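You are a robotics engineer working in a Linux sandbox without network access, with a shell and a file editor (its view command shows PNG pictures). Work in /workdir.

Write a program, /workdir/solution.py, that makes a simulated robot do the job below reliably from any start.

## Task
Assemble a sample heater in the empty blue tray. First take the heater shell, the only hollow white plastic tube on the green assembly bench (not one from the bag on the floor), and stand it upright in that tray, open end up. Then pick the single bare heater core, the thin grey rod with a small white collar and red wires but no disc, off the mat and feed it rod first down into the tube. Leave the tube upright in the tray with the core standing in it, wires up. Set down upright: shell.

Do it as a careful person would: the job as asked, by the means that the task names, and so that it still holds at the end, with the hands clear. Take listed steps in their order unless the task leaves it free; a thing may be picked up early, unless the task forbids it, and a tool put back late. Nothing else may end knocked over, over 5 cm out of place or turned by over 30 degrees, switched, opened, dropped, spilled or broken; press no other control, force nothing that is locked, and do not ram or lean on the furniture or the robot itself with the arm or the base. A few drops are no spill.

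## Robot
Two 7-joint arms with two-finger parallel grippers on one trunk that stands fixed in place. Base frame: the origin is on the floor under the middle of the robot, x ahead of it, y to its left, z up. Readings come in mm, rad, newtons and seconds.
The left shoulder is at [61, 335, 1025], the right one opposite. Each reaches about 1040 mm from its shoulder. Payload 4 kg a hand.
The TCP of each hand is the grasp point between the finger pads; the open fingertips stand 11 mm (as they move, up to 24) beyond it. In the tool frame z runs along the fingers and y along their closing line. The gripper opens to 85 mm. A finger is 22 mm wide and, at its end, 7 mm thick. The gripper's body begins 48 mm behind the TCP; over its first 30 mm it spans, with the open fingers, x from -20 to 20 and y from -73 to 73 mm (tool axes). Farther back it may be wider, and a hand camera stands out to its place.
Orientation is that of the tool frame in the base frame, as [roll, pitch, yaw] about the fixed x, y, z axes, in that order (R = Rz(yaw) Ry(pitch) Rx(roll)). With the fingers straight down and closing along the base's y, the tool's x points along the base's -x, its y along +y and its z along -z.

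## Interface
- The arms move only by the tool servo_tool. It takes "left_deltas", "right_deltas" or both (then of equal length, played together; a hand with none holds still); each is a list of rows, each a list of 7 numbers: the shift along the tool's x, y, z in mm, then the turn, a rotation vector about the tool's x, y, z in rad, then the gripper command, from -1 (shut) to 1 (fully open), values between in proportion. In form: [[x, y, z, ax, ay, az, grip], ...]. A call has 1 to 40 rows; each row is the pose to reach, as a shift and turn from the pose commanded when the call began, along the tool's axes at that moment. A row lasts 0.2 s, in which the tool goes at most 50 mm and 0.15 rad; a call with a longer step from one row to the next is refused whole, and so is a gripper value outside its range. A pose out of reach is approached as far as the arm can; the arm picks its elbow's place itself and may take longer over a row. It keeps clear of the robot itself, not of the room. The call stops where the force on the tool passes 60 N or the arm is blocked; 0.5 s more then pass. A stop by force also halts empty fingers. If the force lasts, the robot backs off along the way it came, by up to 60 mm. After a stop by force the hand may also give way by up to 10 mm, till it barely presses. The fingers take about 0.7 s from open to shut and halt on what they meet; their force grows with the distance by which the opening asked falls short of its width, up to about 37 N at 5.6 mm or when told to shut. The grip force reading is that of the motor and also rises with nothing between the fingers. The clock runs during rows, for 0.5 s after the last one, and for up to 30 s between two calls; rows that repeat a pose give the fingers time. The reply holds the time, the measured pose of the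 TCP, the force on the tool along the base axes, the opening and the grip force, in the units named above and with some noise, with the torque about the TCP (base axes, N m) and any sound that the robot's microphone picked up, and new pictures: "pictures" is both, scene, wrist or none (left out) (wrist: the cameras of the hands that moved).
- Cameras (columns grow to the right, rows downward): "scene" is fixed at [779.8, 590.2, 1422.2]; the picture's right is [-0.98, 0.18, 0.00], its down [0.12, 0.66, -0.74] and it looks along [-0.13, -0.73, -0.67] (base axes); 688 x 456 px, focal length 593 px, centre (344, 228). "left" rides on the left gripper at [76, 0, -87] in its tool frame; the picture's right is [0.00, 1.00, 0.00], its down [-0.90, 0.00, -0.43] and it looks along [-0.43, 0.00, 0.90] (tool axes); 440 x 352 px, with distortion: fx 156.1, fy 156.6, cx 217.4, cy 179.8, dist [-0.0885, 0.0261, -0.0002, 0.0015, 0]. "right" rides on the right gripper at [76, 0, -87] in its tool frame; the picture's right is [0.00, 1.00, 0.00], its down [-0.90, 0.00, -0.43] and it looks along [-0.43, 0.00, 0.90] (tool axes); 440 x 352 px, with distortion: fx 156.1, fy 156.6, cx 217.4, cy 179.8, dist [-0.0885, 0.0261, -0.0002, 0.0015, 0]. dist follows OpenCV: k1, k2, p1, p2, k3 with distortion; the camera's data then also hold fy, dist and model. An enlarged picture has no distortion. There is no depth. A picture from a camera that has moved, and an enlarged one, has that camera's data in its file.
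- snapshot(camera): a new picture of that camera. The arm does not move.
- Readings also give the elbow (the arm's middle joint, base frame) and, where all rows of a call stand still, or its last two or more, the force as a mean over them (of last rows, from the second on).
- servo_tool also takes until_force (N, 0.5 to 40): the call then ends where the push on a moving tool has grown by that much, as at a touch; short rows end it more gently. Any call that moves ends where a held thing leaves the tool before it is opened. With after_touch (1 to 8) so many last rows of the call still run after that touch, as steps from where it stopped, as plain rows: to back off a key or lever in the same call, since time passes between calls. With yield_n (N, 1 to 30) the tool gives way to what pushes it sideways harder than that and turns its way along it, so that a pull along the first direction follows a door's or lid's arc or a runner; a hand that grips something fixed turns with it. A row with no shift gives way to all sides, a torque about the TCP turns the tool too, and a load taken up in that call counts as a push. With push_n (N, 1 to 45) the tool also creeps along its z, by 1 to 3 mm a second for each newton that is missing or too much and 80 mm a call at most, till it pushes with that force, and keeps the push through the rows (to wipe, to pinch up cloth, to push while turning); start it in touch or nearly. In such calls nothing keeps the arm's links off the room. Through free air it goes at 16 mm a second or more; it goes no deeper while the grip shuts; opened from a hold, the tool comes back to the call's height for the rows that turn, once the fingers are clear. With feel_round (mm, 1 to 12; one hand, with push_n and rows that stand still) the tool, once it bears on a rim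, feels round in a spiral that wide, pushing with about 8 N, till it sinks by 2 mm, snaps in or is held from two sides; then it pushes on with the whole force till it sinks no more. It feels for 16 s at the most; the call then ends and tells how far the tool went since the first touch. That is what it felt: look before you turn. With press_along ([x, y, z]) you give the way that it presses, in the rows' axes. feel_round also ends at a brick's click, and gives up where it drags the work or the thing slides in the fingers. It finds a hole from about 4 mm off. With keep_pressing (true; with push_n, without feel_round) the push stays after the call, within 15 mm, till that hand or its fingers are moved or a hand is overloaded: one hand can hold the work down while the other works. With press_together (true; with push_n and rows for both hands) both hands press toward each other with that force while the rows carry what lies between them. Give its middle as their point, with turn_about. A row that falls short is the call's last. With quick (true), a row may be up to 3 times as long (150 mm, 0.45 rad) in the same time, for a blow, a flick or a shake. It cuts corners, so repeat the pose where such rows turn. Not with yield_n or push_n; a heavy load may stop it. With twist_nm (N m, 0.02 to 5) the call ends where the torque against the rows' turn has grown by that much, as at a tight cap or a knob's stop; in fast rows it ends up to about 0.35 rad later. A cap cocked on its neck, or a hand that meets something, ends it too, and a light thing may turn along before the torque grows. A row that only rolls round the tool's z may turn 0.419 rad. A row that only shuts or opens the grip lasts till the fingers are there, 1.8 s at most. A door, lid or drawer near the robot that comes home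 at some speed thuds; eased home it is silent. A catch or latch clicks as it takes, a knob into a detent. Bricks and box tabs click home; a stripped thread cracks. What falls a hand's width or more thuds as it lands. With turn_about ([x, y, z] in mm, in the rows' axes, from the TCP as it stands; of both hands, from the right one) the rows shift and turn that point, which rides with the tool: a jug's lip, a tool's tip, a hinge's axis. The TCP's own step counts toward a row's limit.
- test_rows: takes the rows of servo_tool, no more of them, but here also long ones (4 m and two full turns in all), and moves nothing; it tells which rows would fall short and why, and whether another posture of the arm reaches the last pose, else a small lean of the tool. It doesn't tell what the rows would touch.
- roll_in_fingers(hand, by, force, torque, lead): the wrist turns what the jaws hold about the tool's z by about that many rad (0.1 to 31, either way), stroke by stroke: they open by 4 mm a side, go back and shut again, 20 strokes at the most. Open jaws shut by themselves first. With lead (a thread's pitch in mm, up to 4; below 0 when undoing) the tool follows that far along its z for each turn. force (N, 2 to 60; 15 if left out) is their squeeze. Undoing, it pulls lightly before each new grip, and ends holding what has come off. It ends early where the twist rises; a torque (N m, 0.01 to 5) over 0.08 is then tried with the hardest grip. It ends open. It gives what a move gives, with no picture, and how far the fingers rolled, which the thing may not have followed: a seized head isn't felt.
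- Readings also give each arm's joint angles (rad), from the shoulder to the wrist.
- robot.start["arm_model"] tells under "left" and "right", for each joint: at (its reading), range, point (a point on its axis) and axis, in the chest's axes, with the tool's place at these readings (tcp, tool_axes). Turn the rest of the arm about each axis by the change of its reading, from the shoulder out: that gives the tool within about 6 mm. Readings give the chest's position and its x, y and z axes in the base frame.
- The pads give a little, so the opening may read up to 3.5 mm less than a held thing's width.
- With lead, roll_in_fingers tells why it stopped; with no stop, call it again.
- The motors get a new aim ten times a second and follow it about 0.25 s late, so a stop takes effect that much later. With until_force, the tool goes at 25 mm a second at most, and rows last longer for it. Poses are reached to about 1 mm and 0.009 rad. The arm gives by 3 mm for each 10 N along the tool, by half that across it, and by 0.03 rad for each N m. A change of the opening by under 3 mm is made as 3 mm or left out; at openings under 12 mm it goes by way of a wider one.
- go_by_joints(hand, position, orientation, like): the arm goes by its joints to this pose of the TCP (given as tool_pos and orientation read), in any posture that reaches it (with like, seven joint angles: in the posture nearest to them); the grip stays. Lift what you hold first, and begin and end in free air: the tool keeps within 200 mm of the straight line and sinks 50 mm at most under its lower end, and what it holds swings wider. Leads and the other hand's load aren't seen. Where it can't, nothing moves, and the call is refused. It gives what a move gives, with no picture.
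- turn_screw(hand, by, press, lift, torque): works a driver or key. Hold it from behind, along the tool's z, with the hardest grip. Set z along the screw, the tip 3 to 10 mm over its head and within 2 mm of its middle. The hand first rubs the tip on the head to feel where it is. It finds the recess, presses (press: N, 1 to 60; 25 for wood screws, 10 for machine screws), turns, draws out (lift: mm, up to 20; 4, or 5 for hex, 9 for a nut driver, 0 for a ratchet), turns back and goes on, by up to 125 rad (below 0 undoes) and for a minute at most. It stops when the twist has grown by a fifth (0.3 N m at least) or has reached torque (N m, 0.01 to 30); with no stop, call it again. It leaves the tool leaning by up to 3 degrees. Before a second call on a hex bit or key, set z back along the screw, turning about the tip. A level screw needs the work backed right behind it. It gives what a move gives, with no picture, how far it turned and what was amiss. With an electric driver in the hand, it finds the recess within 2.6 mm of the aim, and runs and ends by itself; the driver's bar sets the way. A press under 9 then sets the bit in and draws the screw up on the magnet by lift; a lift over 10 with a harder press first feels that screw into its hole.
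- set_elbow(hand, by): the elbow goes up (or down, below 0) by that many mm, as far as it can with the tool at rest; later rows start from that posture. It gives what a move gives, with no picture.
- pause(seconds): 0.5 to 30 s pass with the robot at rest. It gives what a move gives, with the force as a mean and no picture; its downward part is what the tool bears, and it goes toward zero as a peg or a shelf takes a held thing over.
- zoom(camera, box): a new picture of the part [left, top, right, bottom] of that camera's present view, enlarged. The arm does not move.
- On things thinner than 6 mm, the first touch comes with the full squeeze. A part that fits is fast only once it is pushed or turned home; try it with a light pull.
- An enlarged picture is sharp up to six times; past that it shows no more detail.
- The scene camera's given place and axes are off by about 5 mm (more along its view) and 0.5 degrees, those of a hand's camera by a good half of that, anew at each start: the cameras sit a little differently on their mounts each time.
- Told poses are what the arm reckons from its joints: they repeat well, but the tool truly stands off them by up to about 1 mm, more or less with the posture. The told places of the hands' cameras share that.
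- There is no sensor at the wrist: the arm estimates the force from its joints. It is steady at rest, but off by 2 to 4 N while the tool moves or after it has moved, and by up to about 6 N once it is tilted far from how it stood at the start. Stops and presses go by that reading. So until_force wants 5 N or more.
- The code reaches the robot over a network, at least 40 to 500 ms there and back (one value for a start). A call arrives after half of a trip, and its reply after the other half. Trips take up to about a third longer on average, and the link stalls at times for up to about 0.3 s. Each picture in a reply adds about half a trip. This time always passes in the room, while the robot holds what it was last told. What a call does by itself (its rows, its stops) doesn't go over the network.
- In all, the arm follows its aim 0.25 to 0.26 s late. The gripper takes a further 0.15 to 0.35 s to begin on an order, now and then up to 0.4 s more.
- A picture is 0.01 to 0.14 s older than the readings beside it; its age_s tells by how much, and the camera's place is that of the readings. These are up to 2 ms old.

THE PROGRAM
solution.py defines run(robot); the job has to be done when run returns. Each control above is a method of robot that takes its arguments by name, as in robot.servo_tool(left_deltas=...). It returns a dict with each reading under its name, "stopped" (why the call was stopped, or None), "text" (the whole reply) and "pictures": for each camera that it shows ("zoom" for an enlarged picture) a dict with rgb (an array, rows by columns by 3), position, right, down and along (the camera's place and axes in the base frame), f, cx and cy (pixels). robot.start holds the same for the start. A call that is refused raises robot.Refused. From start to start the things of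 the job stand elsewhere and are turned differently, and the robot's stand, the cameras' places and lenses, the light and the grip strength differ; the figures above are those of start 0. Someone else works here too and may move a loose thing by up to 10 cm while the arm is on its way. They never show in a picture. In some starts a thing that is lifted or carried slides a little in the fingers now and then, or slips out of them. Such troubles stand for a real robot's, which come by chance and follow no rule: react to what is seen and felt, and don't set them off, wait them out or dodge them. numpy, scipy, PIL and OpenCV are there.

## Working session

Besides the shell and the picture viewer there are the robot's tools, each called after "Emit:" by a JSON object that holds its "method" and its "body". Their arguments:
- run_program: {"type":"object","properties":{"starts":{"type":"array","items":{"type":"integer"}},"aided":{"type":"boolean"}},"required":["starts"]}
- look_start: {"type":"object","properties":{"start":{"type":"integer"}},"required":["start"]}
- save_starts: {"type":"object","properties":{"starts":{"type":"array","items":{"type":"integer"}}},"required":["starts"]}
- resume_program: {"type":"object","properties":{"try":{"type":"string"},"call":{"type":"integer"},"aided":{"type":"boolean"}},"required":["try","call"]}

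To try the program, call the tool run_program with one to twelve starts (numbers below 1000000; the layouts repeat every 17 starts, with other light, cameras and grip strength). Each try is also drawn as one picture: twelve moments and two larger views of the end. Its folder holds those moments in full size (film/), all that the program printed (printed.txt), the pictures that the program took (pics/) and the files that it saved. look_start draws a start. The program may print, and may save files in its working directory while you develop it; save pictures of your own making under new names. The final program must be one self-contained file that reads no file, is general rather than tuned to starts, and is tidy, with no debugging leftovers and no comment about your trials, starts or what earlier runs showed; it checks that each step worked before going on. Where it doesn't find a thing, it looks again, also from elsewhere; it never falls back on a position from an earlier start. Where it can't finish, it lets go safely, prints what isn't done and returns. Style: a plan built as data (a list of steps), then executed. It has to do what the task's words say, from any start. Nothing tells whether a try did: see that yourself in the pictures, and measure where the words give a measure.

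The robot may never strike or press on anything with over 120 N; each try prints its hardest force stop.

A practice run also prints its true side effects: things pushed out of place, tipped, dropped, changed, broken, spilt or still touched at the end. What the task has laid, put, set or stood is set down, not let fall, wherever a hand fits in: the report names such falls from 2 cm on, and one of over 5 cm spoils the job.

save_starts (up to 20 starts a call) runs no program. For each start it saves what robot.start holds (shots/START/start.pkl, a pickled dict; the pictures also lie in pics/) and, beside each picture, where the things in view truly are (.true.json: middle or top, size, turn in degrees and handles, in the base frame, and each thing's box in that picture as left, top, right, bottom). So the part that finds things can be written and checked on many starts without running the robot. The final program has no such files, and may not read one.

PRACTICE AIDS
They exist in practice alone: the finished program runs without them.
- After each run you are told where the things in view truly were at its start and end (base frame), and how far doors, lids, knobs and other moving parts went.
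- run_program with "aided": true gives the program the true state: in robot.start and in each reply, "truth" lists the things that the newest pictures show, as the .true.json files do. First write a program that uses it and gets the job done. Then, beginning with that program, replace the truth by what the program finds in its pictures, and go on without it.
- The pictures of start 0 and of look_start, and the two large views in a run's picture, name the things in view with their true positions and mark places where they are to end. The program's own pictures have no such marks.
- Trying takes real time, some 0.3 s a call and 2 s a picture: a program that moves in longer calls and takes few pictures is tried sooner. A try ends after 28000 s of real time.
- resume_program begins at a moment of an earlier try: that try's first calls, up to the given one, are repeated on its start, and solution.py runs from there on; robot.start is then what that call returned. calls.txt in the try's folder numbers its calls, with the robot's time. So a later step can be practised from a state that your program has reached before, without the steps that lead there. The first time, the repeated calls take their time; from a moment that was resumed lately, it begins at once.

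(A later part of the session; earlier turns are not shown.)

View /tmp/ends.png

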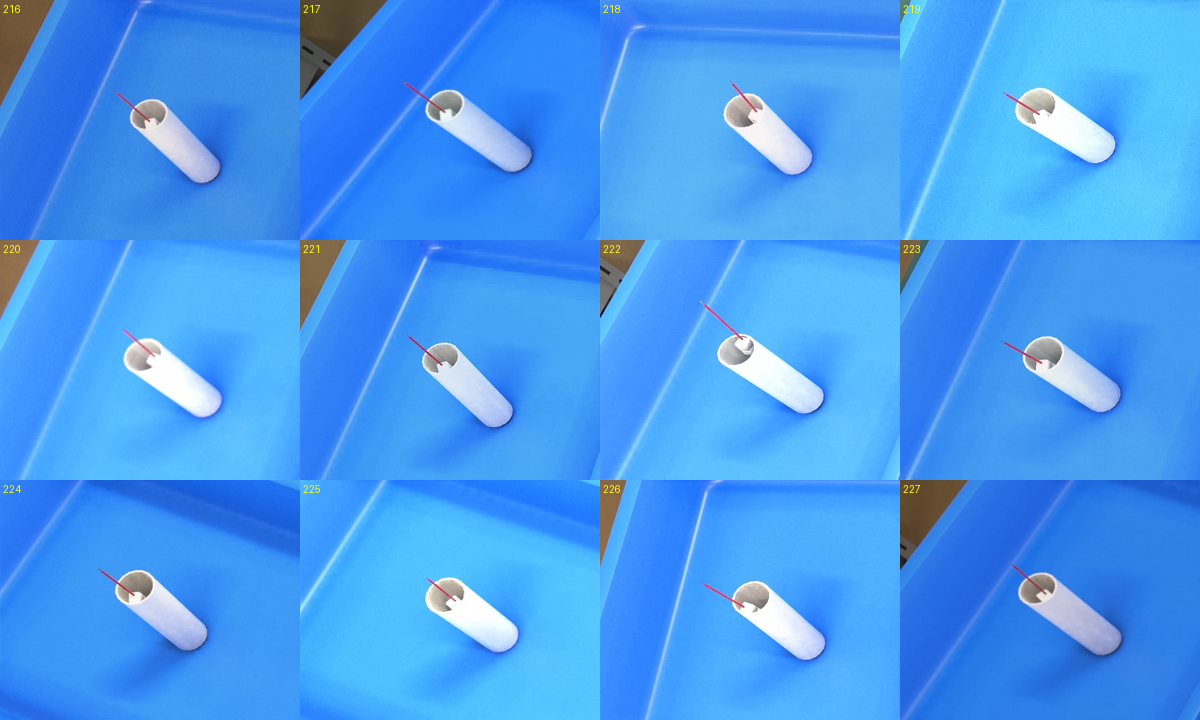

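Emit:
{"method": "run_program", "body": {"starts": [228,229,230,231,232,5003,17041,90210,123457,404040,777001,999983]}}

```text
start 228: the program ran to its end; ended at 126 s after 63 calls; force stops 0; side effects: none; picture: runs/024_start228/film.png
truly, at the start (base frame, mm): plastic shell middle [877.0, -239.0, 775.0], turned 19.0 degrees; spare tray middle [757.0, 6.0, 768.0], turned 91.0 degrees; wired heater core middle [720.0, -188.0, 753.0], turned 0.0 degrees; first shell bore top [877.0, -239.0, 752.0], turned 19.0 degrees
truly, at the end (base frame, mm): plastic shell middle [753.0, 4.0, 778.0], turned 38.0 degrees; spare tray middle [757.0, 6.0, 768.0], turned 91.0 degrees; wired heater core middle [749.0, 2.0, 792.0], turned 110.0 degrees; first shell bore top [753.0, 4.0, 755.0], turned 38.0 degrees
truly, parts that move: bottom right small parts cabinet drawer slides from 0 (shut) to 125 (open) mm: 0 at the start, 0 to 0 on the way, 0 at the end; middle third small parts cabinet drawer slides from 0 (shut) to 125 (open) mm: 0 at the start, 0 to 0 on the way, 0 at the end; bottom third small parts cabinet drawer slides from 0 (shut) to 125 (open) mm: 0 at the start, 0 to 0 on the way, 0 at the end; middle second small parts cabinet drawer slides from 0 (shut) to 125 (open) mm: 0 at the start, 0 to 0 on the way, 0 at the end
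Done: the shell stands in the tray with the core in it.

start 229: the program ran to its end; ended at 101 s after 63 calls; force stops 0; side effects: none; picture: runs/024_start229/film.png
truly, at the start (base frame, mm): plastic shell middle [915.0, -195.0, 775.0], turned 126.0 degrees; spare tray middle [729.0, 84.0, 768.0], turned 67.0 degrees; wired heater core middle [720.0, -188.0, 753.0], turned 0.0 degrees; first shell bore top [915.0, -195.0, 752.0], turned 126.0 degrees
truly, at the end (base frame, mm): plastic shell middle [729.0, 80.0, 778.0], turned 149.0 degrees; spare tray middle [729.0, 84.0, 768.0], turned 67.0 degrees; wired heater core middle [733.0, 81.0, 792.0], turned -178.0 degrees; first shell bore top [729.0, 80.0, 755.0], turned 149.0 degrees
truly, parts that move: bottom right small parts cabinet drawer slides from 0 (shut) to 125 (open) mm: 0 at the start, 0 to 0 on the way, 0 at the end; bottom second small parts cabinet drawer slides from 0 (shut) to 125 (open) mm: 0 at the start, 0 to 0 on the way, 0 at the end
Done: the shell stands in the tray with the core in it.

start 230: the program ran to its end; ended at 105 s after 58 calls; force stops 0; side effects: none; picture: runs/024_start230/film.png
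truly, at the start (base frame, mm): plastic shell middle [901.0, -124.0, 775.0], turned -63.0 degrees; spare tray middle [760.0, 130.0, 768.0], turned -90.0 degrees; wired heater core middle [720.0, -138.0, 753.0], turned 0.0 degrees; first shell bore top [901.0, -124.0, 752.0], turned -63.0 degrees; crumpled empty polythene bag middle [738.0, -577.0, 768.0]
truly, at the end (base frame, mm): plastic shell middle [755.0, 131.0, 778.0], turned -40.0 degrees; spare tray middle [760.0, 130.0, 768.0], turned -90.0 degrees; wired heater core middle [753.0, 136.0, 792.0], turned 106.0 degrees; first shell bore top [755.0, 131.0, 755.0], turned -40.0 degrees
truly, parts that move: middle third small parts cabinet drawer slides from 0 (shut) to 125 (open) mm: 0 at the start, 0 to 0 on the way, 0 at the end; middle second small parts cabinet drawer slides from 0 (shut) to 125 (open) mm: 0 at the start, 0 to 0 on the way, 0 at the end; bottom second small parts cabinet drawer slides from 0 (shut) to 125 (open) mm: 0 at the start, 0 to 0 on the way, 0 at the end; bottom left small parts cabinet drawer slides from 0 (shut) to 125 (open) mm: 0 at the start, 0 to 0 on the way, 0 at the end; middle left small parts cabinet drawer slides from 0 (shut) to 125 (open) mm: 0 at the start, 0 to 0 on the way, 0 at the end
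Done: the shell stands in the tray with the core in it.

start 231: the program ran to its end; ended at 90 s after 57 calls; force stops 0; side effects: none; picture: runs/024_start231/film.png
truly, at the start (base frame, mm): plastic shell middle [879.0, -184.0, 775.0], turned 169.0 degrees; spare tray middle [810.0, 80.0, 768.0], turned -90.0 degrees; wired heater core middle [770.0, -188.0, 753.0], turned 0.0 degrees; first shell bore top [879.0, -184.0, 752.0], turned 169.0 degrees; crumpled empty polythene bag middle [788.0, -627.0, 768.0]
truly, at the end (base frame, mm): plastic shell middle [808.0, 77.0, 778.0], turned -178.0 degrees; spare tray middle [810.0, 80.0, 768.0], turned -90.0 degrees; wired heater core middle [811.0, 79.0, 792.0], turned 110.0 degrees; first shell bore top [808.0, 77.0, 755.0], turned -178.0 degrees
truly, parts that move: middle right small parts cabinet drawer slides from 0 (shut) to 125 (open) mm: 0 at the start, 0 to 0 on the way, 0 at the end; bottom third small parts cabinet drawer slides from 0 (shut) to 125 (open) mm: 0 at the start, 0 to 0 on the way, 0 at the end
Done: the shell stands in the tray with the core in it.

start 232: the program ran to its end; ended at 93 s after 58 calls; force stops 0; side effects: none; picture: runs/024_start232/film.png
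truly, at the start (base frame, mm): plastic shell middle [861.0, -185.0, 775.0], turned -141.0 degrees; spare tray middle [657.0, 63.0, 768.0], turned -17.0 degrees; wired heater core middle [670.0, -188.0, 753.0], turned 0.0 degrees; first shell bore top [861.0, -185.0, 752.0], turned -141.0 degrees; crumpled empty polythene bag middle [688.0, -627.0, 768.0]; finished heater unit middle [897.0, -384.0, 757.0], turned 0.0 degrees
truly, at the end (base frame, mm): plastic shell middle [656.0, 61.0, 778.0], turned -117.0 degrees; spare tray middle [657.0, 63.0, 768.0], turned -17.0 degrees; wired heater core middle [655.0, 56.0, 792.0], turned 81.0 degrees; first shell bore top [656.0, 61.0, 755.0], turned -117.0 degrees; sleeve tub lid middle [950.0, -51.0, 798.0], turned -90.0 degrees; sleeve tub middle [950.0, -51.0, 775.0], turned -90.0 degrees
truly, parts that move: middle right small parts cabinet drawer slides from 0 (shut) to 125 (open) mm: 0 at the start, 0 to 0 on the way, 0 at the end; bottom right small parts cabinet drawer slides from 0 (shut) to 125 (open) mm: 0 at the start, 0 to 0 on the way, 0 at the end; middle third small parts cabinet drawer slides from 0 (shut) to 125 (open) mm: 0 at the start, 0 to 0 on the way, 0 at the end; middle second small parts cabinet drawer slides from 0 (shut) to 125 (open) mm: 0 at the start, 0 to 0 on the way, 0 at the end; bottom second small parts cabinet drawer slides from 0 (shut) to 125 (open) mm: 0 at the start, 0 to 0 on the way, 0 at the end
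Done: the shell stands in the tray with the core in it.

start 5003: the program ran to its end; ended at 108 s after 57 calls; force stops 0; side effects: none; picture: runs/024_start5003/film.png
truly, at the start (base frame, mm): plastic shell middle [831.0, -63.0, 775.0], turned 30.0 degrees; spare tray middle [717.0, 113.0, 768.0], turned -81.0 degrees; wired heater core middle [720.0, -138.0, 753.0], turned 0.0 degrees; first shell bore top [831.0, -63.0, 752.0], turned 30.0 degrees
truly, at the end (base frame, mm): plastic shell middle [719.0, 111.0, 778.0], turned 44.0 degrees; spare tray middle [717.0, 113.0, 768.0], turned -81.0 degrees; wired heater core middle [714.0, 108.0, 792.0], turned 116.0 degrees; first shell bore top [719.0, 111.0, 755.0], turned 44.0 degrees
Done: the shell stands in the tray with the core in it.

start 17041: the program ran to its end; ended at 105 s after 62 calls; force stops 0; side effects: none; picture: runs/024_start17041/film.png
truly, at the start (base frame, mm): plastic shell middle [877.0, -239.0, 775.0], turned 19.0 degrees; spare tray middle [757.0, 6.0, 768.0], turned 91.0 degrees; wired heater core middle [720.0, -188.0, 753.0], turned 0.0 degrees; first shell bore top [877.0, -239.0, 752.0], turned 19.0 degrees
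truly, at the end (base frame, mm): plastic shell middle [753.0, 3.0, 778.0], turned 38.0 degrees; spare tray middle [757.0, 6.0, 768.0], turned 91.0 degrees; wired heater core middle [748.0, 2.0, 792.0], turned 112.0 degrees; first shell bore top [753.0, 3.0, 755.0], turned 38.0 degrees
Done: the shell stands in the tray with the core in it.

start 90210: the program ran to its end; ended at 100 s after 62 calls; force stops 0; side effects: none; picture: runs/024_start90210/film.png
truly, at the start (base frame, mm): plastic shell middle [915.0, -195.0, 775.0], turned 126.0 degrees; spare tray middle [729.0, 84.0, 768.0], turned 67.0 degrees; wired heater core middle [720.0, -188.0, 753.0], turned 0.0 degrees; first shell bore top [915.0, -195.0, 752.0], turned 126.0 degrees
truly, at the end (base frame, mm): plastic shell middle [724.0, 79.0, 778.0], turned 149.0 degrees; spare tray middle [729.0, 84.0, 768.0], turned 67.0 degrees; wired heater core middle [719.0, 77.0, 792.0], turned 113.0 degrees; first shell bore top [724.0, 79.0, 755.0], turned 149.0 degrees
truly, parts that move: bottom third small parts cabinet drawer slides from 0 (shut) to 125 (open) mm: 0 at the start, 0 to 0 on the way, 0 at the end; top third small parts cabinet drawer slides from 0 (shut) to 125 (open) mm: 0 at the start, 0 to 0 on the way, 0 at the end
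Done: the shell stands in the tray with the core in it.

start 123457: the program ran to its end; ended at 99 s after 57 calls; force stops 0; side effects: none; picture: runs/024_start123457/film.png
truly, at the start (base frame, mm): plastic shell middle [925.0, -128.0, 775.0], turned 159.0 degrees; spare tray middle [716.0, 95.0, 768.0], turned -12.0 degrees; wired heater core middle [720.0, -138.0, 753.0], turned 0.0 degrees; first shell bore top [925.0, -128.0, 752.0], turned 159.0 degrees
truly, at the end (base frame, mm): plastic shell middle [715.0, 98.0, 778.0], turned 179.0 degrees; spare tray middle [716.0, 95.0, 768.0], turned -12.0 degrees; wired heater core middle [710.0, 99.0, 792.0], turned 160.0 degrees; first shell bore top [715.0, 98.0, 755.0], turned 179.0 degrees
truly, parts that move: middle right small parts cabinet drawer slides from 0 (shut) to 125 (open) mm: 0 at the start, 0 to 0 on the way, 0 at the end; bottom right small parts cabinet drawer slides from 0 (shut) to 125 (open) mm: 0 at the start, 0 to 0 on the way, 0 at the end; middle third small parts cabinet drawer slides from 0 (shut) to 125 (open) mm: 0 at the start, 0 to 0 on the way, 0 at the end; bottom third small parts cabinet drawer slides from 0 (shut) to 125 (open) mm: 0 at the start, 0 to 0 on the way, 0 at the end; bottom second small parts cabinet drawer slides from 0 (shut) to 125 (open) mm: 0 at the start, 0 to 0 on the way, 0 at the end
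Done: the shell stands in the tray with the core in it.

start 404040: the program ran to its end; ended at 99 s after 58 calls; force stops 0; side effects: none; picture: runs/024_start404040/film.png
truly, at the start (base frame, mm): plastic shell middle [883.0, 35.0, 775.0], turned -52.0 degrees; spare tray middle [715.0, 179.0, 768.0], turned -91.0 degrees; wired heater core middle [720.0, -88.0, 753.0], turned 0.0 degrees; first shell bore top [883.0, 35.0, 752.0], turned -52.0 degrees
truly, at the end (base frame, mm): plastic shell middle [713.0, 178.0, 778.0], turned -38.0 degrees; spare tray middle [715.0, 179.0, 768.0], turned -91.0 degrees; wired heater core middle [708.0, 177.0, 792.0], turned 106.0 degrees; first shell bore top [713.0, 178.0, 755.0], turned -38.0 degrees; crumpled empty polythene bag middle [739.0, -527.0, 768.0]; finished heater unit middle [947.0, -284.0, 757.0], turned 0.0 degrees
truly, parts that move: middle left small parts cabinet drawer slides from 0 (shut) to 125 (open) mm: 0 at the start, 0 to 0 on the way, 0 at the end
Done: the shell stands in the tray with the core in it.

start 777001: the program ran to its end; ended at 116 s after 60 calls; force stops 0; side effects: none; picture: runs/024_start777001/film.png
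truly, at the start (base frame, mm): plastic shell middle [775.0, -101.0, 775.0], turned -63.0 degrees; spare tray middle [710.0, 130.0, 768.0], turned -90.0 degrees; wired heater core middle [670.0, -138.0, 753.0], turned 0.0 degrees; first shell bore top [775.0, -101.0, 752.0], turned -63.0 degrees
truly, at the end (base frame, mm): plastic shell middle [711.0, 129.0, 778.0], turned -45.0 degrees; spare tray middle [710.0, 130.0, 768.0], turned -90.0 degrees; wired heater core middle [714.0, 132.0, 792.0], turned 135.0 degrees; first shell bore top [711.0, 129.0, 755.0], turned -45.0 degrees; finished heater unit middle [897.0, -334.0, 757.0], turned 0.0 degrees; sleeve tub lid middle [950.0, -1.0, 798.0], turned -90.0 degrees; sleeve tub middle [950.0, -1.0, 775.0], turned -90.0 degrees
truly, parts that move: bottom right small parts cabinet drawer slides from 0 (shut) to 125 (open) mm: 0 at the start, 0 to 0 on the way, 0 at the end; bottom second small parts cabinet drawer slides from 0 (shut) to 125 (open) mm: 0 at the start, 0 to 0 on the way, 0 at the end
Done: the shell stands in the tray with the core in it.

start 999983: the program ran to its end; ended at 95 s after 55 calls; force stops 0; side effects: none; picture: runs/024_start999983/film.png
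truly, at the start (base frame, mm): plastic shell middle [901.0, -124.0, 775.0], turned -63.0 degrees; spare tray middle [760.0, 130.0, 768.0], turned -90.0 degrees; wired heater core middle [720.0, -138.0, 753.0], turned 0.0 degrees; first shell bore top [901.0, -124.0, 752.0], turned -63.0 degrees
truly, at the end (base frame, mm): plastic shell middle [754.0, 127.0, 778.0], turned -43.0 degrees; spare tray middle [760.0, 130.0, 768.0], turned -90.0 degrees; wired heater core middle [749.0, 126.0, 792.0], turned 104.0 degrees; first shell bore top [754.0, 127.0, 755.0], turned -43.0 degrees
truly, parts that move: middle right small parts cabinet drawer slides from 0 (shut) to 125 (open) mm: 0 at the start, 0 to 0 on the way, 0 at the end; bottom right small parts cabinet drawer slides from 0 (shut) to 125 (open) mm: 0 at the start, 0 to 0 on the way, 0 at the end; bottom left small parts cabinet drawer slides from 0 (shut) to 125 (open) mm: 0 at the start, 0 to 0 on the way, 0 at the end; middle left small parts cabinet drawer slides from 0 (shut) to 125 (open) mm: 0 at the start, 0 to 0 on the way, 0 at the end
Done: the shell stands in the tray with the core in it.
```

```bash
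cd /workdir && md5sum solution.py runs/024_start228/solution.py && cat runs/02[34]_start*/printed.txt | sort | uniq -c && python3 - <<'E'
import glob, numpy as np
from PIL import Image, ImageDraw
ims=[]
for d in sorted(glob.glob('/workdir/runs/024_start*')):
    f=sorted(glob.glob(d+'/pics/*zoom*.png'))[-1]
    im=Image.open(f).convert('RGB').resize((300,240)); ImageDraw.Draw(im).text((3,3),d.split('start')[-1],fill='yellow'); ims.append(np.array(im))
Image.fromarray(np.vstack([np.hstack(ims[i:i+4]) for i in range(0,12,4)])).save('/tmp/ends.png')
E
```

```text
715a42d1201c4d77eb909878e7a9dc9d  solution.py
715a42d1201c4d77eb909878e7a9dc9d  runs/024_start228/solution.py
     24 Done: the shell stands in the tray with the core in it.
```

View /tmp/ends.png

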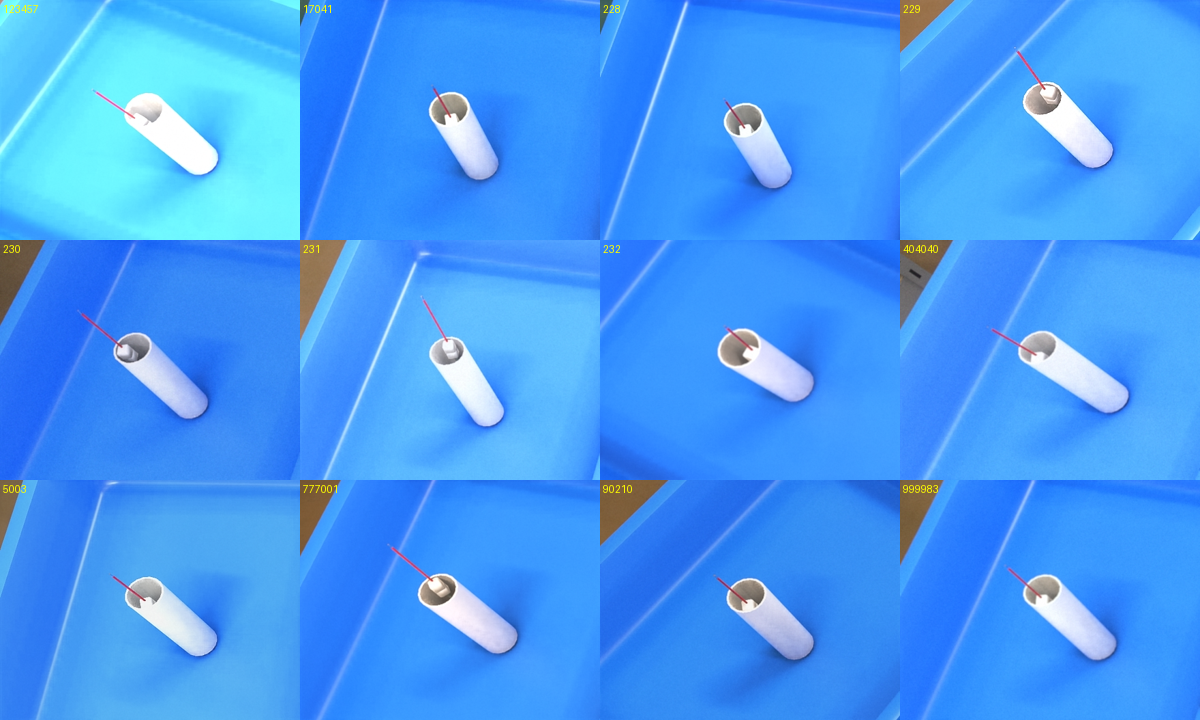

